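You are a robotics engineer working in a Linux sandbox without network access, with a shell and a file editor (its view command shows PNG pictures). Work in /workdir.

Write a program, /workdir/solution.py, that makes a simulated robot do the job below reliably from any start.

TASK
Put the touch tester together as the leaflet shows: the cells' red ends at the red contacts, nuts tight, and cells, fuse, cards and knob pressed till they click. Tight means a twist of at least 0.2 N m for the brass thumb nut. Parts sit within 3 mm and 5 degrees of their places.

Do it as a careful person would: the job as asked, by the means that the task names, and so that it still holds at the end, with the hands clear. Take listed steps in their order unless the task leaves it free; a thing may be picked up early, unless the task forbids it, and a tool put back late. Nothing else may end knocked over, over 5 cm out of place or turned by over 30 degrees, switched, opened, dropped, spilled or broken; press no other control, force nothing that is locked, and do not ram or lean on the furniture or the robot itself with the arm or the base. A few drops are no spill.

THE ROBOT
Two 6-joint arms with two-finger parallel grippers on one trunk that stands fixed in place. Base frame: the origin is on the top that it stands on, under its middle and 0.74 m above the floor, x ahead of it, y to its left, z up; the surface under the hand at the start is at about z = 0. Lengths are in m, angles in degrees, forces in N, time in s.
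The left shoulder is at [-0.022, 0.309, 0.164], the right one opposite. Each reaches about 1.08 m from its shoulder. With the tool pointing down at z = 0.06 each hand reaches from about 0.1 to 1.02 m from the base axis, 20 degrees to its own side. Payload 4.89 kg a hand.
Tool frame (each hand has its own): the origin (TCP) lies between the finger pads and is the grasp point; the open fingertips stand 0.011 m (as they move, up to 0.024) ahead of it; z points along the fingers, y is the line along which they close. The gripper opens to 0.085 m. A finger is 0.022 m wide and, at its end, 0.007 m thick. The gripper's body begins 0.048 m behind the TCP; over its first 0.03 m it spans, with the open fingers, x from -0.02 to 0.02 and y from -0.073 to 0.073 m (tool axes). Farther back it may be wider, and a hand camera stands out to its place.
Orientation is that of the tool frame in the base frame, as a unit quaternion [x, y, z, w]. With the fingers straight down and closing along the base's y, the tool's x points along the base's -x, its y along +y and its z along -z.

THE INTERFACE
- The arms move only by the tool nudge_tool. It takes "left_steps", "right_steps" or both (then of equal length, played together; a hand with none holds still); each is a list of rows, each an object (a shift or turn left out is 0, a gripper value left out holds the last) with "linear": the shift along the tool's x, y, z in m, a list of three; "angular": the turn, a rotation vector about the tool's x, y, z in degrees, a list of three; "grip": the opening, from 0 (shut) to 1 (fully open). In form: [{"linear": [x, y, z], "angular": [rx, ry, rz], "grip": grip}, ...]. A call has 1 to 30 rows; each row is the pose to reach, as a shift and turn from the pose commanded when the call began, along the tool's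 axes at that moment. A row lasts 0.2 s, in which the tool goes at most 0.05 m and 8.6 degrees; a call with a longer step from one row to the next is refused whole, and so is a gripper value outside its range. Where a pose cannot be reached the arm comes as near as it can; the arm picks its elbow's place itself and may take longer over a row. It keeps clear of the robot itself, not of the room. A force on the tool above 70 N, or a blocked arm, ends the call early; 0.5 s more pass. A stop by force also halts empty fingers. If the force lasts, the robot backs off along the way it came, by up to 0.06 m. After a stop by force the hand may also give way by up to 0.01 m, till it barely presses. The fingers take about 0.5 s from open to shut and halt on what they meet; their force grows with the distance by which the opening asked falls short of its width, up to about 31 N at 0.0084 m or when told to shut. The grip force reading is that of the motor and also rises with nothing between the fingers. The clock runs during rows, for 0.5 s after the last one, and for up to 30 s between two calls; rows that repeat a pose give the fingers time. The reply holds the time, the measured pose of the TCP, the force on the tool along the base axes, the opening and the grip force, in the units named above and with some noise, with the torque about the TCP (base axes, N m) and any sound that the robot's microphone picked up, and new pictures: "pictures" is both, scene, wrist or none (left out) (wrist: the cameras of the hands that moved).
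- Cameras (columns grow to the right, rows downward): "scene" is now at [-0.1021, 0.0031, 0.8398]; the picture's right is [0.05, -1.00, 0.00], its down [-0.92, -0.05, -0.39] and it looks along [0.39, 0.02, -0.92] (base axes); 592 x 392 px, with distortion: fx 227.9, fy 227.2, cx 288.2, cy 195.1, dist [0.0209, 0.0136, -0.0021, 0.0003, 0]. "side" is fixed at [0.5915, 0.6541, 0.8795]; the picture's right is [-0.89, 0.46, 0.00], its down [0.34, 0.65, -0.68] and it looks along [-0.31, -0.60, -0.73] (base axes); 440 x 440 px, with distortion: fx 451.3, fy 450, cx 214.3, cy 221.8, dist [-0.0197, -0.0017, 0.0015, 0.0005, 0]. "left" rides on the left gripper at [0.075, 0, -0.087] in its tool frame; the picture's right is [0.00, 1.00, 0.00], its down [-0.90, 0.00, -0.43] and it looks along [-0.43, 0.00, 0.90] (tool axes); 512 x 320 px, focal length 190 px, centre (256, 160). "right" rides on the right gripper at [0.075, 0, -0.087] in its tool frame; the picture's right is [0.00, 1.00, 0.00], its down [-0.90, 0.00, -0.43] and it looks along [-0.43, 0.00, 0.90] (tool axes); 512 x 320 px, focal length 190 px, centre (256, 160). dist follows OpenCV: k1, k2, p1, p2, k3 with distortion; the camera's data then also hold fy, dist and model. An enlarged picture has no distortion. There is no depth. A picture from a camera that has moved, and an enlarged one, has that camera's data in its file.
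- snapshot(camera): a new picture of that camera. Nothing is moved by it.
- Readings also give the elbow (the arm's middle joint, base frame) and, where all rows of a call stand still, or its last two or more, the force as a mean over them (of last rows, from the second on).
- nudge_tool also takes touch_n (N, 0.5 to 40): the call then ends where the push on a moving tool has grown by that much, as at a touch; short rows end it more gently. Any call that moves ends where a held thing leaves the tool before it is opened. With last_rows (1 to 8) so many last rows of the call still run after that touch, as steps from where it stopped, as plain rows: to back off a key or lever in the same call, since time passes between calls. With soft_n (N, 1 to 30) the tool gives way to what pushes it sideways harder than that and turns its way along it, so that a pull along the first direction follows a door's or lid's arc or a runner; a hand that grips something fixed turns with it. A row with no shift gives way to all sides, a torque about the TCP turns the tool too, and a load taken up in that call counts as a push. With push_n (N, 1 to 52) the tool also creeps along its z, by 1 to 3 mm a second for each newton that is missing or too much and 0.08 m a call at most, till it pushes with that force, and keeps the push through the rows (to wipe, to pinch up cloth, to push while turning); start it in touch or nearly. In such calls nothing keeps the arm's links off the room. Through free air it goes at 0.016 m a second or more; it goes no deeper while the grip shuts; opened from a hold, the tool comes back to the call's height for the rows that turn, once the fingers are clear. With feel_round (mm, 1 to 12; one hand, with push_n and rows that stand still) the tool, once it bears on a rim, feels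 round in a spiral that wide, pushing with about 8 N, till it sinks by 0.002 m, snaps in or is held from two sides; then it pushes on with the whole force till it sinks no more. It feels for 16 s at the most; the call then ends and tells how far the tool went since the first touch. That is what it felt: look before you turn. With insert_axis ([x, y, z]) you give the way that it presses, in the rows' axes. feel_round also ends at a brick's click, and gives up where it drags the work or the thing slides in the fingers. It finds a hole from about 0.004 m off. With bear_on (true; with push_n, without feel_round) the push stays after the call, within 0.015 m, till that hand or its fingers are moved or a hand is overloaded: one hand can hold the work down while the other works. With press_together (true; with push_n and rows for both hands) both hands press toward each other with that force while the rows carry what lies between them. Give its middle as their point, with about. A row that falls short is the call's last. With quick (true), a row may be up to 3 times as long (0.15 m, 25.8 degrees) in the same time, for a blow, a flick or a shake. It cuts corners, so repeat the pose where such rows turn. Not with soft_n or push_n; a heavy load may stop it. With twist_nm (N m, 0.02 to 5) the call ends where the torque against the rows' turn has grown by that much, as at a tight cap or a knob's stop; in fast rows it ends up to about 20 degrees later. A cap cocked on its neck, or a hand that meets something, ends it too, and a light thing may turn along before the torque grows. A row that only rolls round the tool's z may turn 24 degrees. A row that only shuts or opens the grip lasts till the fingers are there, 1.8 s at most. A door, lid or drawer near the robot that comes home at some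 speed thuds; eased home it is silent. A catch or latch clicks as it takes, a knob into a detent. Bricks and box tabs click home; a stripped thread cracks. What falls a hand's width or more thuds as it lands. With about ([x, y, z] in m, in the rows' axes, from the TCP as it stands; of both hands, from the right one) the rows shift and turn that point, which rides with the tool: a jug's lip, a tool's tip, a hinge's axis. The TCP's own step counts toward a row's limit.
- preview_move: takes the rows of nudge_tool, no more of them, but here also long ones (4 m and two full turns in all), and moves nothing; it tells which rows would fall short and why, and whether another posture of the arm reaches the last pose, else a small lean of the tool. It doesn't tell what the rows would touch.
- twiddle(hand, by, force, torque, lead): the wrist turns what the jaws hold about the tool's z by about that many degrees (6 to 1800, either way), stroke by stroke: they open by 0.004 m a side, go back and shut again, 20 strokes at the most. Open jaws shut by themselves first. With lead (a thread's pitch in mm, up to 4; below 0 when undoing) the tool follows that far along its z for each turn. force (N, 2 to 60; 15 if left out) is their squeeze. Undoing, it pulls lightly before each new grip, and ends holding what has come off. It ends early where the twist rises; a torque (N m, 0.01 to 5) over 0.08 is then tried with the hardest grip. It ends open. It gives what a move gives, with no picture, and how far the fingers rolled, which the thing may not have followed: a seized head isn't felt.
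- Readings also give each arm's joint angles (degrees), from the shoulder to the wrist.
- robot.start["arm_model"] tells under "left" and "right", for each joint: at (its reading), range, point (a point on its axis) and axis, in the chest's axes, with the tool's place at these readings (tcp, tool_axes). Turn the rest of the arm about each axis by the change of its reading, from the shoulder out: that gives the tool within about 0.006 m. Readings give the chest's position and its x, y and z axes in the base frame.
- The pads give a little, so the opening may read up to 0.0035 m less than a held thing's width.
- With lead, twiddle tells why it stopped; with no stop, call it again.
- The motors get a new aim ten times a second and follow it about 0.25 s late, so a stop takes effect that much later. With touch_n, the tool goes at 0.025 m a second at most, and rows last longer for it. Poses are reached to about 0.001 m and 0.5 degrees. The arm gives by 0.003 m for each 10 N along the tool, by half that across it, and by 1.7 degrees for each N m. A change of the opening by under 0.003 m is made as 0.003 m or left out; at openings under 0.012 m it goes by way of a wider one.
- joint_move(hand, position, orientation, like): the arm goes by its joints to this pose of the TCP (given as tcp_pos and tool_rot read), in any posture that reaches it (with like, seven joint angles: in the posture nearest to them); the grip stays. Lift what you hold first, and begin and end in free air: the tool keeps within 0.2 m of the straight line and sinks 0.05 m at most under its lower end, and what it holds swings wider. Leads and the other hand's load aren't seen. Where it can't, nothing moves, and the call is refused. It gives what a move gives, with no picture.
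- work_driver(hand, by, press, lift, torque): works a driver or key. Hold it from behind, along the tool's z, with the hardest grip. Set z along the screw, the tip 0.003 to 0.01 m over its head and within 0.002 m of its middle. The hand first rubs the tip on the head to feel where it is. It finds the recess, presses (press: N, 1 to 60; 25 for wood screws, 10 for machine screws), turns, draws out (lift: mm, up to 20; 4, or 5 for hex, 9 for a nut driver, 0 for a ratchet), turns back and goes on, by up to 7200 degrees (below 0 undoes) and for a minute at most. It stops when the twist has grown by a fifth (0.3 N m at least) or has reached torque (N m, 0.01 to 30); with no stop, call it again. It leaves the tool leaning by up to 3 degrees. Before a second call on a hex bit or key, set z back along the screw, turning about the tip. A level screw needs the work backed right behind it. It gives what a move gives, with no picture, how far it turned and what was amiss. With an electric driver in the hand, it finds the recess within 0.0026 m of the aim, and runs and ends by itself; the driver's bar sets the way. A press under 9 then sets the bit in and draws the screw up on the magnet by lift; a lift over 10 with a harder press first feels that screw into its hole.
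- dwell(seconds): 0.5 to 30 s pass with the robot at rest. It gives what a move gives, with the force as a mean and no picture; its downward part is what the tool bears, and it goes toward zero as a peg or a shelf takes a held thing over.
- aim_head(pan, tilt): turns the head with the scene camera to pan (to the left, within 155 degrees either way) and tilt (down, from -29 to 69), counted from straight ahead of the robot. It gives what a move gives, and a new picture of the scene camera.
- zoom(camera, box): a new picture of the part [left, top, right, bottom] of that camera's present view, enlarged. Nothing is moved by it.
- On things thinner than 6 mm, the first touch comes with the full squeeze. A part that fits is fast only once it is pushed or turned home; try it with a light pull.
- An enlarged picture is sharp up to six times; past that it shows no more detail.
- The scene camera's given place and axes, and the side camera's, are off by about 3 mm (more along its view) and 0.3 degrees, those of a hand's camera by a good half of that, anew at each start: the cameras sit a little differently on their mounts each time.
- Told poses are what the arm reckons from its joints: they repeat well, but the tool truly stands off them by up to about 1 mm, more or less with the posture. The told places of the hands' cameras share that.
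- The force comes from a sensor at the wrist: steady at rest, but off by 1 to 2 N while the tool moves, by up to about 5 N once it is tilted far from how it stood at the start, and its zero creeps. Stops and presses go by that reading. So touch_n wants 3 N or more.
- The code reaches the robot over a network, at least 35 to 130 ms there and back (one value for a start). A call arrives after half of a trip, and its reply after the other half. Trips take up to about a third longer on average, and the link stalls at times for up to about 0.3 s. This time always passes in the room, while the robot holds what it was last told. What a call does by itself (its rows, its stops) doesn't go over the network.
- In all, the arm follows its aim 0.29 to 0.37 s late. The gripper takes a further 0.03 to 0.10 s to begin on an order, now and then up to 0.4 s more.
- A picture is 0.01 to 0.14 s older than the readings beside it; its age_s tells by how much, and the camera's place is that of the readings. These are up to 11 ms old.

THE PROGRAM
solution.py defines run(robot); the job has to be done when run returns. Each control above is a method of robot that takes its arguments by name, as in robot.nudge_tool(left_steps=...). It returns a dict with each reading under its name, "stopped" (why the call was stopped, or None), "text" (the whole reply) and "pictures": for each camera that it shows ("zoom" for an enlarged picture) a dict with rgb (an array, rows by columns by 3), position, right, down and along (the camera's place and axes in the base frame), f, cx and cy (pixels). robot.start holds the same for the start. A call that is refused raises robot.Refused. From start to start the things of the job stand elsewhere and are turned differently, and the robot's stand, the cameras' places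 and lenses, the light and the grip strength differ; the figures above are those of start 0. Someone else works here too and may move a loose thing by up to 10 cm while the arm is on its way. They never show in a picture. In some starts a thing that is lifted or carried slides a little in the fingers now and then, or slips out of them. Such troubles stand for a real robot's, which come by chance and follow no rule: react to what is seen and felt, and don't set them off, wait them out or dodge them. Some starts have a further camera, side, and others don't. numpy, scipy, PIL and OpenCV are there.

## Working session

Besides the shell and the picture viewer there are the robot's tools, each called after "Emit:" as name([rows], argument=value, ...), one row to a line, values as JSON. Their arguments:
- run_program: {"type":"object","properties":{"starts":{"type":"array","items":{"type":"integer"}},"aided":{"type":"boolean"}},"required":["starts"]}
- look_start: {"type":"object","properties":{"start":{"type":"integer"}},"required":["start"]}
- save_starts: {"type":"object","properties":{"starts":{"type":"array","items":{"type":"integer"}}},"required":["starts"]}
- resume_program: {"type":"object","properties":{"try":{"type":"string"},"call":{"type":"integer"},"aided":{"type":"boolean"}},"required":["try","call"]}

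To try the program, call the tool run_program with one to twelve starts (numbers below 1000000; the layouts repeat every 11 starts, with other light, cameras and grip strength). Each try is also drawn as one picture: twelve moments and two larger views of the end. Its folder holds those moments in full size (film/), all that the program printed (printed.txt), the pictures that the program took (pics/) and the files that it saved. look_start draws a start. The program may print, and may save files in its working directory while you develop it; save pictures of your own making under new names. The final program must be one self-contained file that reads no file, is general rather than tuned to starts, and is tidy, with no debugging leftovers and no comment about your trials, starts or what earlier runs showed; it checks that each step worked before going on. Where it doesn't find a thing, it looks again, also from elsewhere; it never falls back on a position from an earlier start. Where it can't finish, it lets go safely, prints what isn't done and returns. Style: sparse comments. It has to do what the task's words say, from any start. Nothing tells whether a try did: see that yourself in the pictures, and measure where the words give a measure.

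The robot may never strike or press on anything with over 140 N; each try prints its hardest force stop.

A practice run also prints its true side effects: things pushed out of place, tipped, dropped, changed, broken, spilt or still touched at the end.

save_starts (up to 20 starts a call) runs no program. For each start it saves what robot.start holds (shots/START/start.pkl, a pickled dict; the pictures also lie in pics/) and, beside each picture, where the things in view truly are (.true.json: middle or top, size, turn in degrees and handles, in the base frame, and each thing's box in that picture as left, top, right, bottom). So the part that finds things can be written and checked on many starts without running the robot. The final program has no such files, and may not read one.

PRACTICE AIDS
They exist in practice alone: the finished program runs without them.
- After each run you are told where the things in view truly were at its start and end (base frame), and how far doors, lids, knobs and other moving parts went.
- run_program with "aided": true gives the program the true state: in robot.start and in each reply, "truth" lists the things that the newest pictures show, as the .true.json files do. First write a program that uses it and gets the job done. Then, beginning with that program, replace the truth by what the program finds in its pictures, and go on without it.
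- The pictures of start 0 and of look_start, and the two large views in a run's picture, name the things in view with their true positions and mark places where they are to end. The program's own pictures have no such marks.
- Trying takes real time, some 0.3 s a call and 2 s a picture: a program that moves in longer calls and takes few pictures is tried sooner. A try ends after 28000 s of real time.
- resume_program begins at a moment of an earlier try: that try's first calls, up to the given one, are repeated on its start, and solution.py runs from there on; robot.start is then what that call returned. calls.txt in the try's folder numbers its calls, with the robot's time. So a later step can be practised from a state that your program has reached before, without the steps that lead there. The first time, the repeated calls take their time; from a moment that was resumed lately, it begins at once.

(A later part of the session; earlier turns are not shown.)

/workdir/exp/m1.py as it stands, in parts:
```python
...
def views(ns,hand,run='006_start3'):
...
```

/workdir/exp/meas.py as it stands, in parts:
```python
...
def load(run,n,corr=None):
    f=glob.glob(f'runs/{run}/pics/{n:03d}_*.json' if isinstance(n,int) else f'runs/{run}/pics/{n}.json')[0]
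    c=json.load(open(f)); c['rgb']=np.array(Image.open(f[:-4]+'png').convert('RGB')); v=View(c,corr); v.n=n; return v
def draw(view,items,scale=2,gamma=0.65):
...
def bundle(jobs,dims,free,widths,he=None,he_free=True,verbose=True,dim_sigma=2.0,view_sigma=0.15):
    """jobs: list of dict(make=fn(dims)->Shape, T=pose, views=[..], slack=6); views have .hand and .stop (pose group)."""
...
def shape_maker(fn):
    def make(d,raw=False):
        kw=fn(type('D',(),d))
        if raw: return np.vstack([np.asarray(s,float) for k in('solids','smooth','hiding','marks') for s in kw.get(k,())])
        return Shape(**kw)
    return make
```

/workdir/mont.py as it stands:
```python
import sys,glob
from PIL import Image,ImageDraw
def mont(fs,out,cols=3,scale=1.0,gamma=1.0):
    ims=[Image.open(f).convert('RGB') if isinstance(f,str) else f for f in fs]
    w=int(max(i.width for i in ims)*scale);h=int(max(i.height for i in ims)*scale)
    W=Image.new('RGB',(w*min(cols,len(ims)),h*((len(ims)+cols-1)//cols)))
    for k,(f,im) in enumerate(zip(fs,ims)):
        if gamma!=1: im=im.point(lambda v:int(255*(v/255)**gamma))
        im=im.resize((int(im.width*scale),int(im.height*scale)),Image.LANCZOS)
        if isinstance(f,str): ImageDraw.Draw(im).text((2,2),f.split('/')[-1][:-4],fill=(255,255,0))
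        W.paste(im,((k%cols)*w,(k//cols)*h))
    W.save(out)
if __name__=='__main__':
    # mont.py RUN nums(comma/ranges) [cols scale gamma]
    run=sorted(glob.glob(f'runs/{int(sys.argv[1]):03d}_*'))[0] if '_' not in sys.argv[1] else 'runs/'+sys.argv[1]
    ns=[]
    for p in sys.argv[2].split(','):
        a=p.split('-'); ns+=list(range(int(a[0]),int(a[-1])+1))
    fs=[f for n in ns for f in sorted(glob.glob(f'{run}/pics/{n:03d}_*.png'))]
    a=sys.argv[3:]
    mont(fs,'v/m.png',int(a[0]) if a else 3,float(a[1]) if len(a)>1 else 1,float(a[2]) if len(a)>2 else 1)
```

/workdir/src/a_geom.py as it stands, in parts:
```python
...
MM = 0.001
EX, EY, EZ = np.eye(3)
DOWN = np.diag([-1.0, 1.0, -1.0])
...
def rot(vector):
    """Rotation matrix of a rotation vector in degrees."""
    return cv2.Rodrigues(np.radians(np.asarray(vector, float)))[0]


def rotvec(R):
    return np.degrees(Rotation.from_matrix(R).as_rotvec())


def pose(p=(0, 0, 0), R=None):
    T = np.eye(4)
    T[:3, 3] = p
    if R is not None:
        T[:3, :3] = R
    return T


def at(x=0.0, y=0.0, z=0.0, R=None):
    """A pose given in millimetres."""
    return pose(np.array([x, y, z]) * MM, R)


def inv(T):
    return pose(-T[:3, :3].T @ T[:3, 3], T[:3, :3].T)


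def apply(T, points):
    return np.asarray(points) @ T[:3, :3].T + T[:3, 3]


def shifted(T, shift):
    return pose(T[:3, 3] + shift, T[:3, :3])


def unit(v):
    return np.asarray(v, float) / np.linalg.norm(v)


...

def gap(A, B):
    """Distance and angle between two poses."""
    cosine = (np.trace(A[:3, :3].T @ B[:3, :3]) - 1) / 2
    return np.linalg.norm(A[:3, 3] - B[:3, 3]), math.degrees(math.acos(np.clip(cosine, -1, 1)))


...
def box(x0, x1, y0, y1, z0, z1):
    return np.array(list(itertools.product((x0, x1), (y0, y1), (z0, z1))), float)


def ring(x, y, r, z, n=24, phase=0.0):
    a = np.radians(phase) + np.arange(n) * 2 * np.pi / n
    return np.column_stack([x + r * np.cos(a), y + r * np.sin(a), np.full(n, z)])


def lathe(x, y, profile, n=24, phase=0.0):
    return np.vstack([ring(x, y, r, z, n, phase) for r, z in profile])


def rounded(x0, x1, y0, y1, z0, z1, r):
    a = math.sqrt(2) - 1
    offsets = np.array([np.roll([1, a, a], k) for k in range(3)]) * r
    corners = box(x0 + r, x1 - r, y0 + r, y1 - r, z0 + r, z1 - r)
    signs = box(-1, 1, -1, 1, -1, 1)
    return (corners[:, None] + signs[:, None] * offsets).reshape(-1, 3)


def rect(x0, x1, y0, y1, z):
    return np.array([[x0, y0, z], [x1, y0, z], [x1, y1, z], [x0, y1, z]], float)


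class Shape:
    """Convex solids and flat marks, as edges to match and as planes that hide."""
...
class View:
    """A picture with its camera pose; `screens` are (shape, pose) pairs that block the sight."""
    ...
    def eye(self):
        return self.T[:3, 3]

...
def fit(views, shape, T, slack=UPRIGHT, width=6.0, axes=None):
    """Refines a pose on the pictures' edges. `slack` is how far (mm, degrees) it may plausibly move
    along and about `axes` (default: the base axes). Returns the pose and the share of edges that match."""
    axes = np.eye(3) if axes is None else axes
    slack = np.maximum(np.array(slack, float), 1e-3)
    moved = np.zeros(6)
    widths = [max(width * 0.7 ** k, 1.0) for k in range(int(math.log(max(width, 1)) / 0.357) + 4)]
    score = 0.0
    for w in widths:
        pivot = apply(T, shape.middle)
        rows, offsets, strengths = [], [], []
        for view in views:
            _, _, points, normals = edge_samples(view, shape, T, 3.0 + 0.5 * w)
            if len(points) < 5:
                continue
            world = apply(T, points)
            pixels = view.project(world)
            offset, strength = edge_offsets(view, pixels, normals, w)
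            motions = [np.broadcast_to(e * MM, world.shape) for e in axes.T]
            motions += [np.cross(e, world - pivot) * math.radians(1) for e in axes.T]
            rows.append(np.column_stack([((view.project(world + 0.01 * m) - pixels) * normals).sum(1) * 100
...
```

View /workdir/v/m.png

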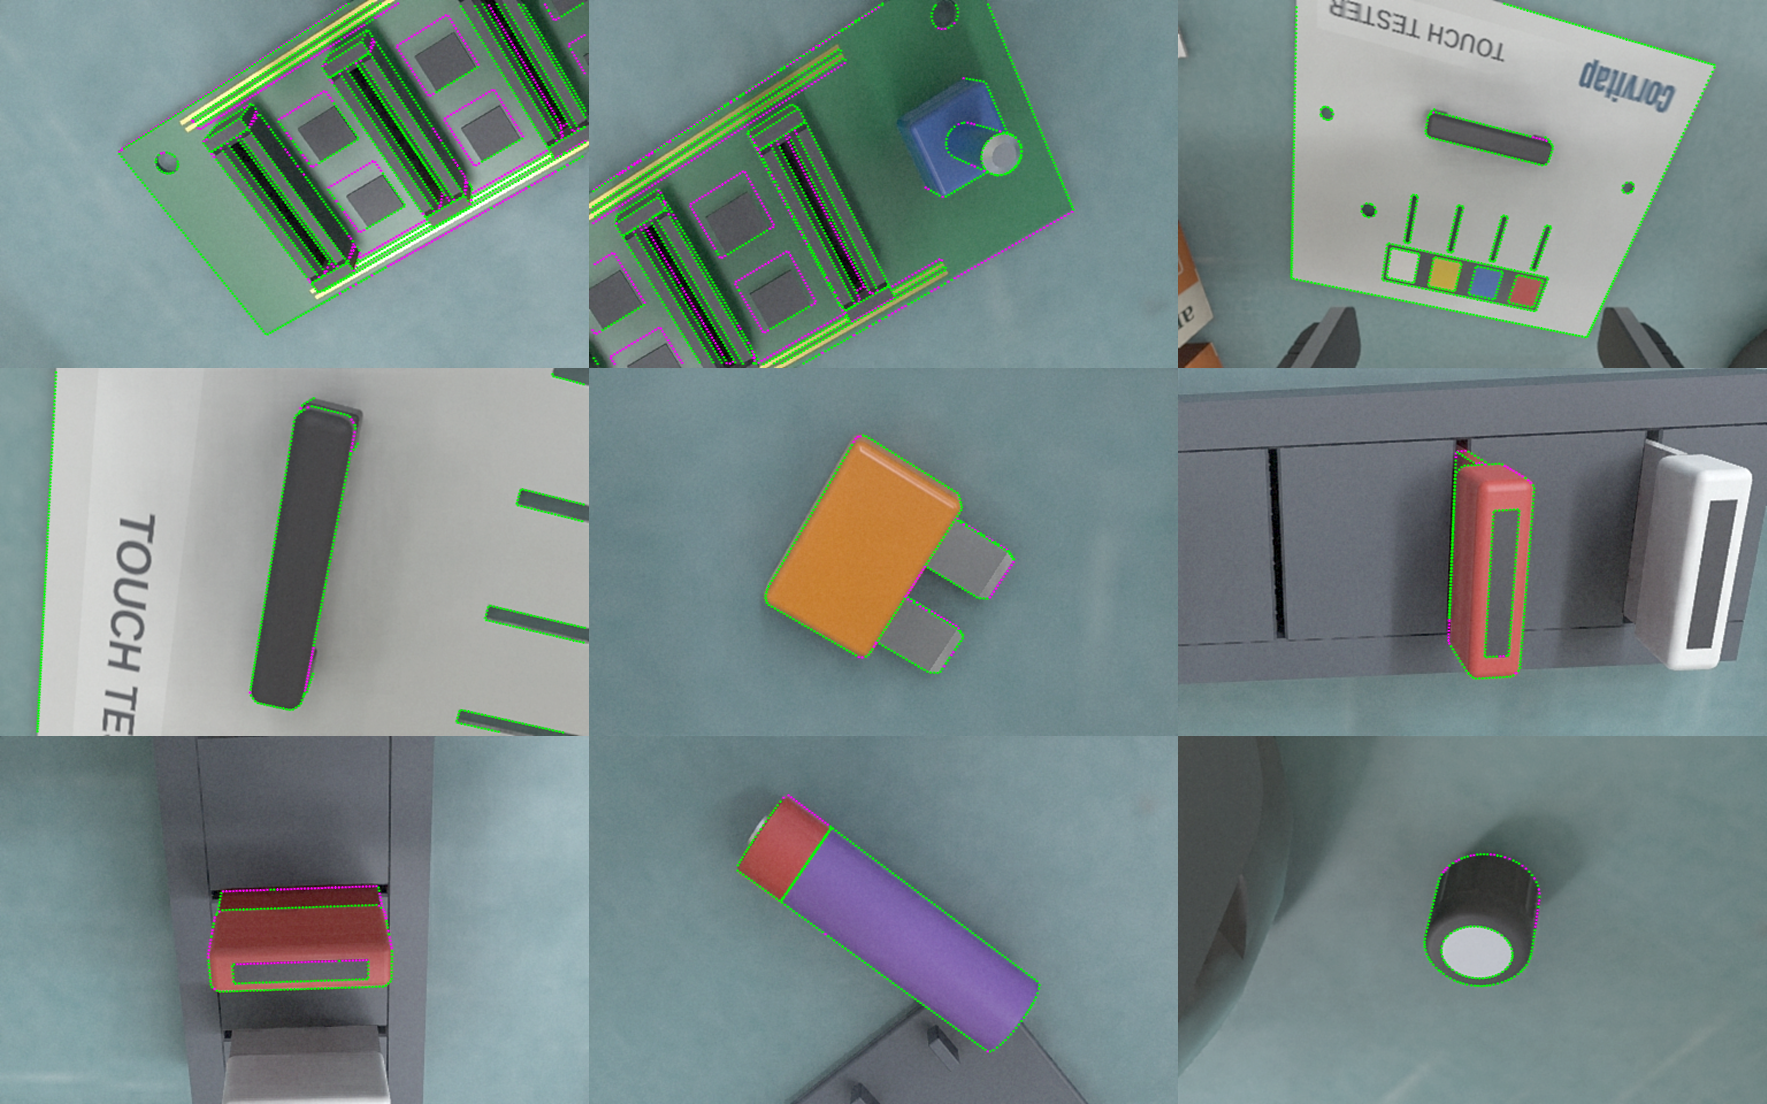

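```bash
cd /workdir
cat > exp/m3.py <<'E'
exec(open('exp/m1.py').read().split("if __name__")[0])
D0,he,_=pickle.load(open('exp/m2.pkl','rb'))
st=pickle.load(open('shots/3/start.pkl','rb'))
Tt=pose(st['right_tcp_pos'],np.array(st['arm_model']['right']['tool_axes']).T)
X=inv(View(st['pictures']['right']).told)@Tt
print(inv(X).round(4))
def pads(i,w):
    def f(d):
        tip=getattr(d,f'tip{i}'); y=getattr(d,f'y{i}'); s=[]
        for k in(-1,1):
            s.append([(xx*e,k*(y+yy),tip-zz) for e in(-1,1) for yy in(d.sil,d.th) for xx,zz in((d.pw,d.L),(d.pw,d.r),(d.pw-.293*d.r,.293*d.r),(d.pw-d.r,0))])
            s.append([(xx*e,k*(y+yy),tip-zz) for e in(-1,1) for yy in(0,d.sil) for xx,zz in((d.pw,d.L),(d.pw,d.r),(d.pw-.293*d.r,.293*d.r),(d.pw-d.r,0))])
            s.append([(d.bx*e,k*(y+yy),tip-zz) for e in(-1,1) for yy,zz in((d.th,d.b0),(d.b1,d.b0),(d.b2,d.b3),(d.b2,d.L),(d.th,d.L))])
        return dict(solids=s)
    return shape_maker(f)
D=dict(sil=.8,th=7.2,pw=11,L=37.5,r=2.,bx=7,b0=8,b1=12,b2=14.5,b3=11)
jobs=[]
for i,(w,ns) in enumerate([(85.1,(5,6)),(64,(8,9)),(42,(12,13)),(21.1,(15,)),(0,(17,))]):
    D[f'tip{i}']=11+np.sqrt(57.4**2-(w/2-5.5)**2)-43.7; D[f'y{i}']=w/2
    jobs.append(dict(make=pads(i,w),T=X.copy(),views=views(ns,'right'),slack=np.full(6,1e-4),inhand=1))
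D={k:float(v) for k,v in D.items()}; print({k:round(v,2) for k,v in D.items() if k[0] in 'ty'})
he0={k:v.copy() for k,v in he.items()}
he=bundle(jobs,D,[],[12,10,8,6,5,4,3],he)
he=bundle(jobs,D,[k for k in D if k not in('pw','tip0','y0')],[8,6,5,4,4,3,3,2,2,1.5,1,1,1],he)
out=[]
for j in jobs:
    for v in j['views']:
        if v.n in(5,6,12,15,17,9): out.append(draw(v,[(j['make'](D),v.told@j['T'])],1.15,0.5))
mont(out,'v/m.png',3)
E
python3 exp/m3.py
```

```text
[[ 0.000e+00 -9.029e-01 -4.299e-01  7.480e-02]
 [ 1.000e+00  3.000e-04 -5.000e-04 -3.000e-04]
 [ 6.000e-04 -4.299e-01  9.029e-01 -8.800e-02]
 [ 0.000e+00  0.000e+00  0.000e+00  1.000e+00]]
{'th': 7.2, 'tip0': 11.14, 'y0': 42.55, 'tip1': 18.22, 'y1': 32.0, 'tip2': 22.57, 'y2': 21.0, 'tip3': 24.48, 'y3': 10.55, 'tip4': 24.44, 'y4': 0.0}
match 0.19 he {'left': array([0., 0., 0., 0., 0., 0.]), 'right': array([-2.27, -0.88, -1.  , -0.19,  0.71, -0.1 ])} sd [0.24 0.37 0.14 0.21 0.11 0.09]

 T [  0.4  29.7 111.6] [ 19.94  19.99 -88.37]
 T [  0.4  29.7 111.6] [ 19.94  19.99 -88.37]
 T [  0.4  29.7 111.6] [ 19.94  19.99 -88.37]
 T [  0.4  29.7 111.6] [ 19.94  19.99 -88.37]
 T [  0.4  29.7 111.6] [ 19.94  19.99 -88.37]
 stops [0. 0. 0.]
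match 0.73 he {'left': array([0., 0., 0., 0., 0., 0.]), 'right': array([-0.24, -0.77, -2.01,  0.03, -0.05,  0.13])} sd [0.05 0.12 0.08 0.07 0.02 0.02]
sil=1.56, th=6.61, L=37.39, r=4.48, bx=6.98, b0=6.43, b1=11.55, b2=13.55, b3=11.39, tip1=18.11, y1=32.06, tip2=22.43, y2=21.07, tip3=24.29, y3=10.58, tip4=24.11, y4=-0.95
 T [  0.4  29.7 111.6] [ 19.94  19.99 -88.37]
 T [  0.4  29.7 111.6] [ 19.94  19.99 -88.37]
 T [  0.4  29.7 111.6] [ 19.94  19.99 -88.37]
 T [  0.4  29.7 111.6] [ 19.94  19.99 -88.37]
 T [  0.4  29.7 111.6] [ 19.94  19.99 -88.37]
 stops [0. 0. 0.]
```

View /workdir/v/m.png

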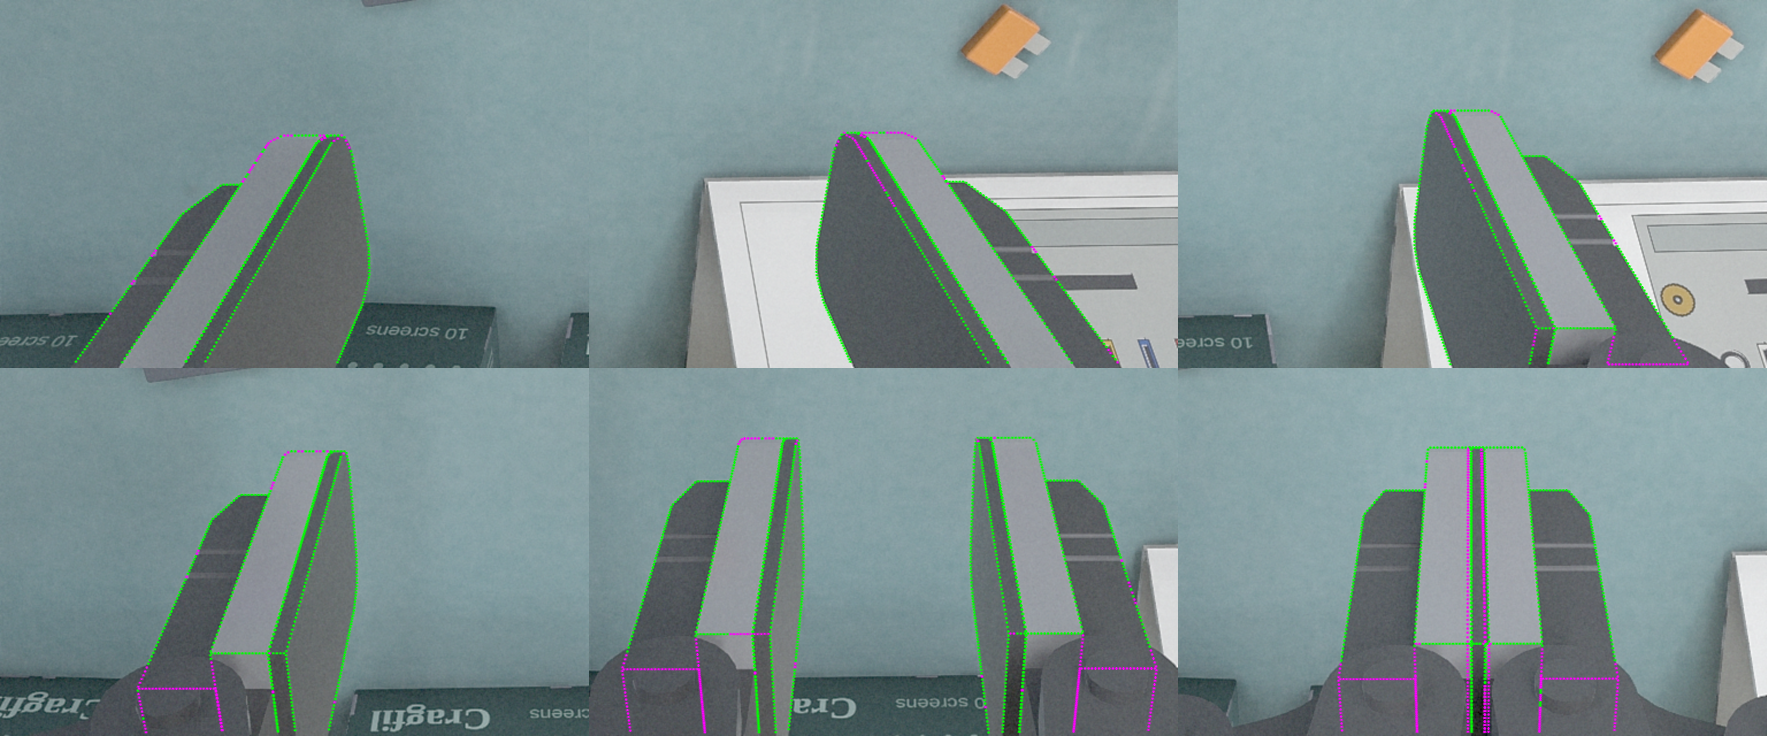

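```bash
cd /workdir
cat > src/b_parts.py <<'E'


# ---------------------------------------------------------------- the parts (millimetres)

STUDS = ((-88, -20), (88, -20))
SLOTS = (-50, -22, 6, 34)
SHAFT = (60, 30)
CELL_BAYS = ((-52, -52), (52, -52))
BOARD_SEAT = at(0, 30, 16)
COVER_SEAT = at(0, 0, 36)
DECK = 39.0


def wedge(profile, span):
    """A prism along y from an outline in x and z."""
    return np.array([(x, y, z) for x, z in profile for y in span], float)


def funnel(x, y, half, slot, mouth, z0, z1, z2):
    """A socket: four walls round a slot with a chamfered mouth."""
    walls = []
    for k in (-1, 1):
        for axis in (0, 1):
            outline = [(slot[axis], z0), (half[axis], z0), (half[axis], z2), (mouth[axis], z2), (slot[axis], z1)]
            span = mouth[1] if axis == 0 else half[0]
            wall = wedge(outline, (-span, span)) * (k, 1, 1)
            walls.append(wall[:, [axis, 1 - axis, 2]] + (x, y, 0))
    return walls


def chassis_walls():
    return [box(-105, 105, -90, -87, 0, 36), box(-105, 105, 87, 90, 0, 36),
            box(-105, -102, -90, 90, 0, 36), box(102, 105, -90, 90, 0, 36)]


def studs():
    return [lathe(x, y, [(3.05, 36.3), (3.05, 49.3), (1.85, 51.3)], 16) for x, y in STUDS]


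def chassis_shape():
    solids = chassis_walls() + funnel(0, -52, (5, 12), (1.1, 8), (2.25, 9.15), 8, 16.5, 17.9)
    smooth = studs()
    for k in (-1, 1):
        solids.append(lathe(88 * k, -20, [(4.85, 8), (4.85, 36.3)], 6))
        solids += [lathe(68 * k, y, [(3.95, 8), (3.95, 16)], 6) for y in (12, 48)]
        smooth.append(lathe(68 * k, 48, [(1.2, 16), (1.2, 21), (0.7, 23)], 8))
    for x, y in CELL_BAYS:
        solids.append(box(x - 32.8, x + 32.8, y - 6.8, y + 6.8, 8, 12))
        contact = wedge([(32.8, 8), (36.2, 8), (36.2, 27), (34.5, 27), (32.8, 24)], (-8, 8))
        clip = wedge([(9.5, 8), (12.55, 8), (12.55, 23.75), (10.65, 23.75), (9.5, 22.5)], (20, 30))[:, [1, 0, 2]]
        solids += [contact * (k, 1, 1) + (x, y, 0) for k in (-1, 1)]
        solids += [clip * (k, j, 1) + (x, y, 0) for k in (-1, 1) for j in (-1, 1)]
    return Shape(solids, smooth=smooth, hiding=[box(-105, 105, -90, 90, 0, 8)])


def board_shape():
    solids = [box(-75, 75, -25, 25, 0, 1.7)]
    marks = [ring(68 * k, 18, 2.27, 1.7) for k in (-1, 1)]
    marks += [rect(-58, 50, y - 0.4, y + 0.4, 1.7) for y in (-22.27, -20.54, 20.54, 22.27)]
    for x in SLOTS:
        solids += funnel(x, 0, (4.55, 19.05), (1.1, 15.4), (2.34, 16.55), 1.7, 10.5, 11.7)
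    smooth = [rounded(53, 67, -7, 7, 0.7, 13.6, 0.8), lathe(60, 0, [(2.95, 13.6), (2.95, 34.2), (1.9, 35.8)], 16)]
    return Shape(solids, marks, smooth)


def cover_pieces():
    marks = [ring(x, y, 3.37, 3.1) for x, y in STUDS] + [ring(*SHAFT, 4.5, 3.1), rect(-62, 46, 49.1, 77, 3.1)]
    for x in SLOTS:
        marks += [rect(x - 1.8, x + 1.8, 13.9, 46.1, 3.1), rect(x - 9.2, x + 9.2, 51.9, 74.2, 3.1)]
    handle = [rounded(-31.8, 31.8, -35.8, -24.2, 17, 28, 3)]
    handle += [rounded(x - 4, x + 4, -36, -24, 0, 18, 1.5) for x in (-28, 28)]
    return [box(-105, 105, -90, 90, 0, 3.1)], marks, handle


def cell_shape():
    spans = ((-32.5, 20.9), (20.9, 31.7))
    return Shape([lathe(0, 0, [(9.03, a), (9.03, b)], 32)[:, [2, 0, 1]] for a, b in spans])


def fuse_shape():
    blade = np.vstack([rect(-t, t, -w, w, z) for t, w, z in ((0.4, 2.8, 7.7), (0.4, 2.8, 1.1), (0.12, 2.35, 0))])
    return Shape([blade + (0, y, 0) for y in (-4.73, 4.73)], smooth=[rounded(-2.3, 2.3, -9.5, 9.5, 7.65, 19.85, 1)])


CHASSIS = chassis_shape()
BOARD = board_shape()
COVER = Shape(*cover_pieces())
CELL = cell_shape()
FUSE = fuse_shape()
CARD = Shape([box(-0.85, 0.85, -15, 15, 0, 26.5)], [rect(-1.82, 1.82, -11, 11, 42.05)],
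             [rounded(-4.05, 4.05, -15, 15, 26, 42, 1.9)])
NUT = Shape(smooth=[lathe(0, 0, [(13, 0), (13, 14)], 32)], marks=[ring(0, 0, 3, 14.05)])
KNOB = Shape(smooth=[lathe(0, 0, [(10.87, 0), (10.87, 14.5), (9.4, 16)], 32)], marks=[ring(0, 0, 7.2, 16.05, 32)])
LEAFLET = Shape([wedge([(-96.5, 0), (96.5, 0), (0, 265)], (-210, 210))[:, [1, 0, 2]]])


# ---------------------------------------------------------------- the gripper

def tip(width):
    """How far the fingertips stand ahead of the TCP at an opening, in millimetres."""
    return math.sqrt(57.4 ** 2 - (width / 2 - 5.5) ** 2) - 32.7


def finger_shape(width):
    outline = [(11, 37.4), (11, 4.5), (9.68, 1.32), (6.5, 0)]
    pieces = [[(k * x, y, -z) for k in (-1, 1) for y in span for x, z in outline] for span in ((0, 1.56), (1.56, 6.6))]
    pieces.append([(x, y, -z) for x in (-7, 7) for y, z in ((6.6, 6.4), (11.55, 6.4), (13.55, 11.4), (13.55, 30), (6.6, 30))])
    return Shape([(np.array(p) + (0, width / 2, tip(width))) * (1, k, 1) for p in pieces for k in (-1, 1)])


def gripper_shape(width):
    y, z = width / 2, tip(width)
    pieces = [box(-11, 11, y - 0.3, y + 6.8, z - 38, z), box(-7.5, 7.5, y, y + 14, z - 38, z - 6),
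              np.vstack([box(-20, 20, y - 1, y + 16, z - 50, z - 35), box(-20, 20, 3, 24, -70, -60)]),
              np.vstack([box(-14, 14, y + 8, y + 33, z - 52, z - 35), box(-14, 14, 45, 73, -78, -55)])]
    return Shape(hiding=[p * (1, k, 1) for p in pieces for k in (-1, 1)] + [box(-38, 38, -42, 42, -140, -62)])


def gripper_balls(width):
    """Spheres (centres in the tool frame, radii) that stand for the hand; the first ten are the pads'."""
    y, z = width / 2, tip(width)
    pads = [(x, y + 3.3, z - 3.5, 3.6) for x in (-8, 0, 8)] + [(x, y + 3.3, z - 14, 3.6) for x in (-7.5, 7.5)]
    links = [(0, y + 7.5, z - 13, 7), (0, y + 7.5, z - 26, 8), (7, y + 8, z - 45, 13), (-7, y + 8, z - 45, 13),
             (0, y + 22, z - 47, 14), (0, (y + 80) / 2, (z - 107) / 2, 15), (0, 57, -62, 17)]
    balls = [(a, k * b, c, r) for group in (pads, links) for a, b, c, r in group for k in (-1, 1)]
    balls += [(0, 0, -68, 24), (0, 0, -95, 42), (0, 0, -130, 42), (80, 0, -98, 27), (55, 0, -125, 20)]
    balls = np.array(balls) * MM
    return balls[:, :3], balls[:, 3]
E
cat > src/c_arms.py <<'E'


# ---------------------------------------------------------------- kinematics and clearance

UPPER, FORE, WRIST, TOOL, OFFSET = 0.425, 0.392, 0.1, 0.242, 0.134
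LOWEST = np.array([-165, -90, 12, -60, 22, -168])
HIGHEST = np.array([165, 105, 157.5, 265, 158, 168])
CAMERA = at(75, 0, -87.8, np.array([[0, -0.9027, -0.4303], [1, 0, 0], [0, -0.4303, 0.9027]]))
STAND = np.array([[0, 0, 0, 0, 0, 0.06, 0.048], [0.035, 0, 0.095, -0.08, 0, 0.095, 0.028],
                  [0, 0, 0.1, -0.15, 0, 0.8, 0.022]])


def ball_gaps(centres, radii, capsules):
    """Least gap between spheres (n, k, 3) and capsules (n or 1, m, 7), for each n."""
    a, run = capsules[:, None, :, :3], capsules[:, None, :, 3:6] - capsules[:, None, :, :3]
    to = centres[:, :, None] - a
    t = np.clip((to * run).sum(-1) / np.maximum((run * run).sum(-1), 1e-9), 0, 1)
    return (np.linalg.norm(to - t[..., None] * run, axis=-1) - radii[:, None] - capsules[:, None, :, 6]).min((1, 2))


class Chain:
    """One arm with its elbow up; the left one is the mirror image of the right."""

    def __init__(self, base):
        self.flip = np.array([1.0, -np.sign(base[1]), 1.0])
        self.base = np.asarray(base, float)

    def links(self, q):
        """Capsules (n, 8, 7) from the foot to the flange, and tool poses (n, 4, 4)."""
        pan, lift, elbow, wrist, bend, roll = np.radians(np.atleast_2d(q)).T[:, :, None]
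        out = np.cos(pan) * EX + np.sin(pan) * EY
        side = np.cos(pan) * EY - np.sin(pan) * EX

        def along(a):
            return np.cos(a) * EZ + np.sin(a) * out

        hub = self.base * self.flip + 0 * out
        shoulder = hub + 0.138 * side
        joint = shoulder + UPPER * along(lift)
        first = joint - 0.131 * side + FORE * along(lift + elbow)
        second = first + 0.127 * side
        reach = along(lift + elbow - wrist + np.pi / 2)
        third = second + WRIST * reach
        z = np.cos(bend) * side + np.sin(bend) * along(lift + elbow - wrist + np.pi)
        x = -np.cos(roll) * reach - np.sin(roll) * np.cross(z, reach)
        T = np.tile(np.eye(4), (len(z), 1, 1))
        T[:, :3, :3] = np.stack([x, np.cross(z, x), z], -1) * self.flip[:, None] * self.flip
        T[:, :3, 3] = (third + TOOL * z) * self.flip
        bones = [(hub - 0.164 * EZ, hub - 0.13 * EZ, 0.075), (hub - 0.1 * EZ, hub + 0.02 * EZ, 0.06),
                 (shoulder - 0.1 * side, shoulder + 0.02 * side, 0.06), (shoulder, joint, 0.052),
                 (joint - 0.13 * side, joint + 0.01 * side, 0.057), (joint - 0.131 * side, first, 0.04),
                 (first - 0.02 * side, second, 0.042), (second - 0.01 * reach, third + 0.01 * reach, 0.042),
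                 (third - 0.02 * z, third + 0.09 * z, 0.042)]
        capsules = [np.column_stack([a * self.flip, b * self.flip, np.full(len(z), r)]) for a, b, r in bones]
        return np.stack(capsules, 1), T

    def solve(self, poses):
        """Joint angles (n, 6) for tool poses; NaN where there are none within the limits."""
        poses = np.asarray(poses).reshape(-1, 4, 4)
        x, z = poses[:, :3, 0] * self.flip, poses[:, :3, 2] * self.flip
        centre = (poses[:, :3, 3] - self.base) * self.flip - TOOL * z
        with np.errstate(invalid="ignore", divide="ignore"):
            pan = np.arctan2(centre[:, 1], centre[:, 0]) - np.arcsin(OFFSET / np.hypot(centre[:, 0], centre[:, 1]))
            out = np.cos(pan)[:, None] * EX + np.sin(pan)[:, None] * EY
            bend = np.arccos(np.clip((z * np.cross(EZ, out)).sum(1), -1, 1))
            pitch = np.arctan2((z * out).sum(1), z[:, 2]) - np.pi / 2
            reach = np.cos(pitch)[:, None] * EZ + np.sin(pitch)[:, None] * out
            rest = centre - WRIST * reach
            u, v = (rest * out).sum(1), rest[:, 2]
            elbow = np.arccos((u * u + v * v - UPPER ** 2 - FORE ** 2) / (2 * UPPER * FORE))
            lift = np.arctan2(u, v) - np.arctan2(FORE * np.sin(elbow), UPPER + FORE * np.cos(elbow))
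            roll = np.arctan2((x * np.cross(reach, z)).sum(1), -(x * reach).sum(1))
            q = np.degrees(np.column_stack([pan, lift, elbow, lift + elbow - pitch + np.pi / 2, bend, roll]))
            q[:, 3] = (q[:, 3] + 76) % 360 - 76
        return q


def within_limits(q, extra=0.0):
    return np.all((q >= LOWEST - extra) & (q <= HIGHEST + extra), axis=-1)


def arm_balls(capsules):
    """Spheres along the links beyond the shoulder."""
    counts = {3: 5, 4: 3, 5: 7, 6: 3, 7: 3, 8: 3}
    spots = [(k, t) for k, n in counts.items() for t in np.linspace(0, 1, n)]
    index, t = np.array([k for k, _ in spots]), np.array([t for _, t in spots])[None, :, None]
    return capsules[:, index, :3] * (1 - t) + capsules[:, index, 3:6] * t, capsules[0, index, 6]


def between(A, B, count):
    """Poses on the straight way from A to B, both included."""
    t = np.linspace(0, 1, count + 1)[:, None]
    poses = np.tile(np.eye(4), (count + 1, 1, 1))
    poses[:, :3, 3] = A[:3, 3] + (B[:3, 3] - A[:3, 3]) * t
    poses[:, :3, :3] = A[:3, :3] @ Rotation.from_rotvec(rotvec(A[:3, :3].T @ B[:3, :3]) * t, degrees=True).as_matrix()
    return poses


def straight(A, B, step=0.01, turn=3.0):
    distance, degrees = gap(A, B)
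    return between(A, B, max(1, math.ceil(max(distance / step, degrees / turn))))


def paced(poses, step, turn):
    """Thins out a dense path into rows."""
    rows, last = [], poses[0]
    for here, ahead in zip(poses[1:], poses[2:]):
        distance, degrees = gap(last, ahead)
        if distance > step or degrees > turn:
            rows.append(here)
            last = here
    return rows + [poses[-1]]


class Setback(Exception):
    """A move or a look did not work out; the step may be tried again."""


class Arm:
    """One arm with its gripper and camera."""

    def __init__(self, robot, name, room):
        self.robot, self.name, self.room = robot, name, room
        start = robot.start
        self.chain = Chain(np.add(start["arm_model"][name]["point"][0], start["chest position"]))
        self.other = None
        self.load = None
        self.sounds = ""
        self.correction = np.eye(4)
        self.note(start)
        self.aim = self.T.copy()
        self.mount = inv(self.T) @ View(start["pictures"][name]).told

    def note(self, reply):
        name = self.name
        self.T = pose(reply[name + "_tcp_pos"], Rotation.from_quat(reply[name + "_tool_rot"]).as_matrix())
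        self.width = reply[name + "_gripper_width"] / MM
        self.force = np.array(reply.get(name + "_mean force", reply[name + "_ft_force"]))

    def call(self, tool, **arguments):
        reply = getattr(self.robot, tool)(**arguments)
        for arm in (self, self.other):
            arm.note(reply)
        self.sounds += " ".join(line for line in reply["text"].split("\n") if "sound" in line or "heard" in line)
        return reply

    def rows(self, poses, width=None):
        grip = {} if width is None else {"grip": float(np.clip(width / 85.0, 0, 1))}
        steps = [inv(self.aim) @ T for T in poses]
        return [dict(linear=s[:3, 3].tolist(), angular=rotvec(s[:3, :3]).tolist(), **grip) for s in steps]

    def play(self, poses, width=None, **options):
        """Runs through the poses; returns why it stopped early, if it did."""
        for k in range(0, len(poses), 30):
            part = poses[k:k + 30]
            reply = self.call("nudge_tool", **{self.name + "_steps": self.rows(part, width)}, **options)
            self.aim = part[-1].copy()
            distance, degrees = gap(self.aim, self.T)
            if reply["stopped"] or options.get("push_n") or distance > 0.015 or degrees > 3:
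                self.aim = self.T.copy() if degrees > 1.5 else pose(self.T[:3, 3], self.aim[:3, :3])
                return reply["stopped"] or "fell short"
        return None

    def line(self, goal, step=0.02, hold=0, **options):
        return self.play(list(straight(self.aim, goal, step, 6.0)[1:]) + [goal] * hold, **options)

    def fingers(self, width):
        self.play([self.aim] * 4, width)

    def pause(self, seconds=0.5):
        self.call("dwell", seconds=seconds)

    def settle(self, goal, point=(0, 0, 0), tolerance=0.3 * MM, tries=5):
        """Brings a point of the tool frame to where it is at `goal`, as nearly as the joints allow."""
        self.line(goal, 0.01, hold=1)
        for k in range(tries):
            miss = apply(goal, point) - apply(self.T, point)
            twist = rotvec(goal[:3, :3] @ self.T[:3, :3].T)
            if math.hypot(*miss[:2]) < tolerance and abs(miss[2]) < 2 * tolerance and np.abs(twist).max() < 0.55:
                break
            gain = 1.0 if np.linalg.norm(miss) > 1.2 * MM or np.abs(twist).max() > 0.8 else 0.6
            turn = rot(twist * gain * (np.abs(twist) > (0.5, 0.5, 0.15)))
            pivot = apply(self.aim, point)
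            aim = pose(pivot + turn @ (self.aim[:3, 3] - pivot) + gain * miss, turn @ self.aim[:3, :3])
            self.play([shifted(aim, EZ * 2.5 * MM), aim, aim])
        bias = self.aim @ inv(goal)
        self.aim = goal.copy()
        return bias

    # ---- clearance and routes

    def balls(self, poses, width, load=None):
        centres, radii = gripper_balls(width)
        if load is not None:
            thing, held = load
            centres = np.vstack([centres, apply(held, thing.kind.hull)])
            radii = np.concatenate([radii, np.zeros(len(thing.kind.hull))])
        return np.einsum("nij,kj->nki", poses[:, :3, :3], centres) + poses[:, None, :3, 3], radii

    def body(self, q=None):
        """Capsules that stand for the whole arm."""
        capsules, T = self.chain.links(self.chain.solve(self.T) if q is None else q)
        centres, radii = self.balls(T, self.width, self.load)
        return np.vstack([capsules[0], np.column_stack([centres[0], centres[0], radii])])

    def own_gaps(self, q, width, load=None, partner=None):
        """Gaps to the robot's own body, beyond what its controller insists on."""
        capsules, T = self.chain.links(q)
        hand, limb = self.balls(T, width, load), arm_balls(capsules)
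        partner = self.other.body() if partner is None else partner
        return np.min([ball_gaps(*hand, capsules[:, :4]) - 0.016, ball_gaps(*hand, STAND[None]) - 0.004,
                       ball_gaps(*hand, capsules[:, 5:6]) - 0.01,
                       ball_gaps(limb[0][:, -6:], limb[1][-6:], capsules[:, :4]) - 0.02,
                       ball_gaps(*limb, STAND[None]) - 0.012, ball_gaps(*limb, partner[None]) - 0.025,
                       ball_gaps(*hand, partner[None, :9]) - 0.025], axis=0)

    def room_gaps(self, q, width, load=None, skip=()):
        capsules, T = self.chain.links(q)
        hand, limb = self.balls(T, width, load), arm_balls(capsules)
        centres = np.concatenate([hand[0], limb[0][:, 8:]], axis=1)
        radii = np.concatenate([hand[1], limb[1][8:] + 0.008])
        return (self.room.distance(centres.reshape(-1, 3), skip).reshape(len(T), -1) - radii).min(1)

    def free(self, poses, margin=0.012, load=None, width=None):
        """Which tool poses can be held with room to spare."""
        q = self.chain.solve(poses)
        good = within_limits(q)
        width = self.width if width is None else width
        if good.any():
            good[good] = (self.own_gaps(q[good], width, load) > 0) & (self.room_gaps(q[good], width, load) > margin)
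        return good

    def ways(self, start, goal):
        """Dense joint paths from one pose to another, the plainest first."""
        def by_line(A, B):
            return self.chain.solve(straight(A, B))

        def by_joints(A, B):
            a, b = self.chain.solve([A, B])
            span = np.abs(b - a) / (0.9, 0.9, 0.9, 1.5, 1.5, 2.5)
            return np.linspace(a, b, 2 + int(np.nan_to_num(span).max()))

        def outward(T, z):
            away = unit((T[:3, 3] - self.chain.base) * (1, 1, 0))
            near = max(0.0, 0.3 - (T[:3, 3] - self.chain.base) @ away)
            rise = max(0.0, z - T[2, 3])
            return shifted(T, EZ * rise + away * min(near, rise))

        for z in (0.0, 0.12, 0.17, 0.24, 0.34):
            A, B = outward(start, z), outward(goal, z)
            for method in (by_line, by_joints):
                yield np.vstack([by_line(start, A), method(A, B), by_line(B, goal)])
        rolls = self.chain.solve([start, goal])[:, 5]
        chance = np.random.default_rng(0)
        for k in range(120):
            A, B = outward(start, chance.uniform(0, 0.3)), outward(goal, chance.uniform(0, 0.3))
            q = np.nan_to_num(self.chain.solve([A, B])).mean(0) + chance.normal(0, (12, 12, 12, 15, 15, 0))
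            q[5] = chance.uniform(rolls.min(), rolls.max())
            via = self.chain.links(np.clip(q, LOWEST, HIGHEST))[1][0]
            yield np.vstack([by_line(start, A), by_joints(A, via), by_joints(via, B), by_line(B, goal)])

    def route(self, goal):
        for q in self.ways(self.aim, goal):
            if not within_limits(q, 1.5).all() or np.abs(np.diff(q, axis=0)).max() > 12:
                continue
            T = self.chain.links(q)[1]
            from_ends = [np.linalg.norm(T[:, :3, 3] - T[k, :3, 3], axis=1) for k in (0, -1)]

            def ample(gaps, margin):
                wanted = [np.minimum(margin, gaps[k] - 1.5 * MM + 0.1 * d) for k, d in zip((0, -1), from_ends)]
                return np.all(gaps >= np.minimum(*wanted))

            if ample(self.room_gaps(q, self.width, self.load), 0.018) and \
                    ample(self.own_gaps(q, self.width, self.load), 0.003):
                T[0], T[-1] = self.aim, goal
                yield T

    def allowed(self, path, further=()):
        """Asks the controller whether it can follow a path and then go on through some poses."""
        scale = 1.0
        while len(rows := paced(path, 0.05 * scale, 12 * scale) + list(further)) > 30:
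            scale *= 1.3
        try:
            return "every row is in reach" in self.robot.preview_move(**{self.name + "_steps": self.rows(rows)})["text"]
        except self.robot.Refused:
            return False

    def go(self, goal, further=()):
        """Travels through free air; returns False, without moving, if there is no way."""
        for path in itertools.islice(self.route(goal), 2):
            if self.allowed(path, further):
                rows = paced(path, 0.03 if self.load else 0.045, 8.0)
                stopped = self.play(rows + [goal])
                if stopped:
                    raise Setback(f"the {self.name} arm was stopped on its way: {stopped}")
                self.trim()
                return True
        return False

    def trim(self):
        """Keeps the tracked aim from drifting away from the readings."""
        distance, degrees = gap(self.aim, self.T)
        if distance > 1.5 * MM or degrees > 0.9:
            goal, self.aim = self.aim, self.T.copy()
            self.line(goal, hold=1)

    # ---- camera

    def picture(self, box):
        picture = self.robot.zoom(camera=self.name, box=[float(b) for b in box])["pictures"]["zoom"]
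        view = View(picture, self.correction)
        view.tool = view.told @ inv(self.mount)
        view.screens = [(gripper_shape(self.width), view.tool)]
        return view

    def look(self, points, spare=1.3, most=6.0):
        """An enlarged picture of the part of the view that holds the points."""
        local = apply(inv(self.T @ self.mount @ self.correction), np.atleast_2d(points))
        pixels = np.clip(local[:, :2] / np.maximum(local[:, 2:], 0.01) * 190.4 + (256, 160), 0, (512, 320))
        low, high = pixels.min(0), pixels.max(0)
        half = np.array([256, 160]) * np.clip(((high - low) / (512, 320)).max() * spare, 1 / most, 1)
        middle = np.clip((low + high) / 2, half, (512, 320) - half)
        return self.picture([*(middle - half), *(middle + half)])

    def calibrate(self):
        """Finds how the camera really sits on its mount, from the look of the fingers."""
        sights = []
        for width in (85, 50, 14):
            self.fingers(width)
            self.pause()
            for side in ((-1, 1) if width > 20 else (0,)):
                spot = np.array([4, side * (self.width / 2 + 3), tip(self.width) - 14]) * MM
                view = self.look(apply(self.T, spot), most=3.6)
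                view.screens = []
                sights.append((view, finger_shape(self.width), inv(self.T) @ view.told))
        self.mount = blend([mount for _, _, mount in sights])
        for view, _, _ in sights:
            view.T = self.mount
        shapes = [shape for _, shape, _ in sights]
        fits = [fit([view for view, _, _ in sights], shapes, pose(np.array(guess) * MM), (3, 3, 3, 0.2, 0.2, 0.2), 12)
                for guess in ((0, 0, 0), (0, 2, 0), (0, -2, 0), (2.5, 0, 0), (-2.5, 0, 0))]
        T, score = max(fits, key=lambda f: f[1])
        self.correction = inv(self.mount) @ inv(T) @ self.mount
        return score
E
python3 - <<'E'
s=open('/workdir/src/a_geom.py').read()
s=s.replace('''def gap(A, B):''','''def blend(poses):
    poses = np.array(poses)
    return pose(poses[:, :3, 3].mean(0), Rotation.from_matrix(poses[:, :3, :3]).mean().as_matrix())


def gap(A, B):''')
s=s.replace('''    axes = np.eye(3) if axes is None else axes
    slack''','''    axes = np.eye(3) if axes is None else axes
    shapes = shape if isinstance(shape, list) else [shape] * len(views)
    slack''')
s=s.replace("pivot = apply(T, shape.middle)","pivot = apply(T, shapes[0].middle)").replace("        for view in views:\n            _, _, points","        for view, shape in zip(views, shapes):\n            _, _, points")
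open('/workdir/src/a_geom.py','w').write(s)
E
cat > exp/e5.py <<'E'
class Room0:
    def distance(s,P,skip=()):
        return np.min([P[:,2]-0.06,np.maximum(0.47-P[:,0],P[:,2]-0.27),P[:,1]+0.82],axis=0)
def stops(arm):
    f=arm.chain.flip
    for psi,r in ((65,0.37),(28,0.37),(-12,0.35),(-52,0.32)):
        out=rot([0,0,psi])@EX; side=rot([0,0,psi+90])@EX
        yield pose(arm.chain.base*(1,1,0)+out*r*f+EZ*0.33,frame(-EZ,(side if psi<0 else -side)*f))
def run(robot):
    import pickle
    room=Room0(); L,R=Arm(robot,'left',room),Arm(robot,'right',room); L.other,R.other=R,L
    log=[]
    for a in (L,R): a.line(shifted(a.aim,EZ*max(0.01,0.36-a.aim[2,3])),0.04)
    for a in sorted((L,R),key=lambda a:abs(a.T[1,3])):
        print('park',a.go(pose(np.array([0.42,-0.55,0.33])*a.chain.flip,DOWN)))
        sc=a.calibrate(); print(a.name,'cal',round(sc,2),(a.correction[:3,3]*1000).round(2),rotvec(a.correction[:3,:3]).round(2),(a.mount[:3,3]*1000).round(2))
        a.fingers(85)
    for a in (L,R):
        for T in stops(a):
            ok=a.go(T)
            if not ok: print('no way',a.name,T[:3,3]); continue
            for bx in ((0,0,256,160),(256,0,512,160),(0,120,256,280),(256,120,512,280)):
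                v=a.picture(bx); log.append(dict(hand=a.name,rgb=v.rgb,f=v.f,c=v.centre,T=v.T,told=v.told,tool=v.tool,width=a.width,poses={x.name:x.T for x in(L,R)}))
        print('park',a.go(pose(np.array([0.42,-0.55,0.33])*a.chain.flip,DOWN)))
    pickle.dump((log,robot.start.get('truth')),open('survey.pkl','wb'))
E
cat src/a_geom.py src/b_parts.py src/c_arms.py exp/e5.py > solution.py; python3 -c "import solution"
```

```text
(no output)
```

Emit:
run_program(starts=[3], aided=true)

```text
start 3: the program ran to its end; ended at 61 s after 66 calls; force stops 0; side effects: none; picture: runs/008_start3/film.png
truly, at the start (base frame, m): touch tester chassis middle [0.3, 0.01, 0.026], turned -91.0 degrees; main board middle [0.111, -0.165, 0.018], turned -88.0 degrees; tester cover middle [0.329, 0.267, 0.014], turned -13.0 degrees; cell middle [0.189, -0.377, 0.009], turned 67.0 degrees; cell middle [0.323, -0.445, 0.011], turned -66.0 degrees; fuse middle [0.434, -0.132, 0.003], turned 59.0 degrees; brass thumb nut middle [0.062, 0.19, 0.007], turned 105.0 degrees; brass thumb nut middle [0.22, 0.449, 0.007], turned 23.0 degrees; round knob middle [0.116, 0.317, 0.008], turned 15.0 degrees; red model card middle [0.322, -0.204, 0.026], turned -88.0 degrees; blue model card middle [0.326, -0.3, 0.026], turned -88.0 degrees; yellow model card middle [0.324, -0.268, 0.026], turned -88.0 degrees; white model card middle [0.32, -0.173, 0.026], turned -88.0 degrees; tester leaflet middle [0.574, -0.006, 0.133], turned -89.0 degrees; sealed cragfil carton middle [0.617, -0.435, 0.052], turned -92.0 degrees; cell rest middle [0.362, -0.388, 0.007], turned -81.0 degrees
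truly, at the end (base frame, m): touch tester chassis middle [0.3, 0.01, 0.026], turned -91.0 degrees; main board middle [0.111, -0.165, 0.018], turned -88.0 degrees; tester cover middle [0.329, 0.267, 0.014], turned -13.0 degrees; cell middle [0.189, -0.377, 0.009], turned 67.0 degrees; cell middle [0.323, -0.445, 0.011], turned -66.0 degrees; fuse middle [0.434, -0.132, 0.003], turned 59.0 degrees; brass thumb nut middle [0.062, 0.19, 0.007], turned 105.0 degrees; brass thumb nut middle [0.22, 0.449, 0.007], turned 23.0 degrees; round knob middle [0.116, 0.317, 0.008], turned 15.0 degrees; red model card middle [0.322, -0.204, 0.026], turned -88.0 degrees; blue model card middle [0.326, -0.3, 0.026], turned -88.0 degrees; yellow model card middle [0.324, -0.268, 0.026], turned -88.0 degrees; white model card middle [0.32, -0.173, 0.026], turned -88.0 degrees; sealed ampelvo carton middle [0.615, 0.565, 0.051], turned -90.0 degrees; sealed cragfil carton middle [0.623, -0.56, 0.052], turned -88.0 degrees; sealed ampelvo carton middle [0.619, 0.44, 0.051], turned -88.0 degrees
park True
left cal 0.77 [-1.28 -0.92 -1.73] [ 0.05  0.04 -0.13] [ 75.5   -0.43 -87.7 ]
park True
right cal 0.68 [-0.31 -0.57 -2.34] [-0.08  0.    0.03] [ 74.94  -0.32 -87.44]
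no way left [0.40225166 0.49276909 0.33      ]
no way left [0.25691167 0.67216344 0.33      ]
park True
no way right [ 0.40225166 -0.49276909  0.33      ]
no way right [ 0.25691167 -0.67216344  0.33      ]
park True
```

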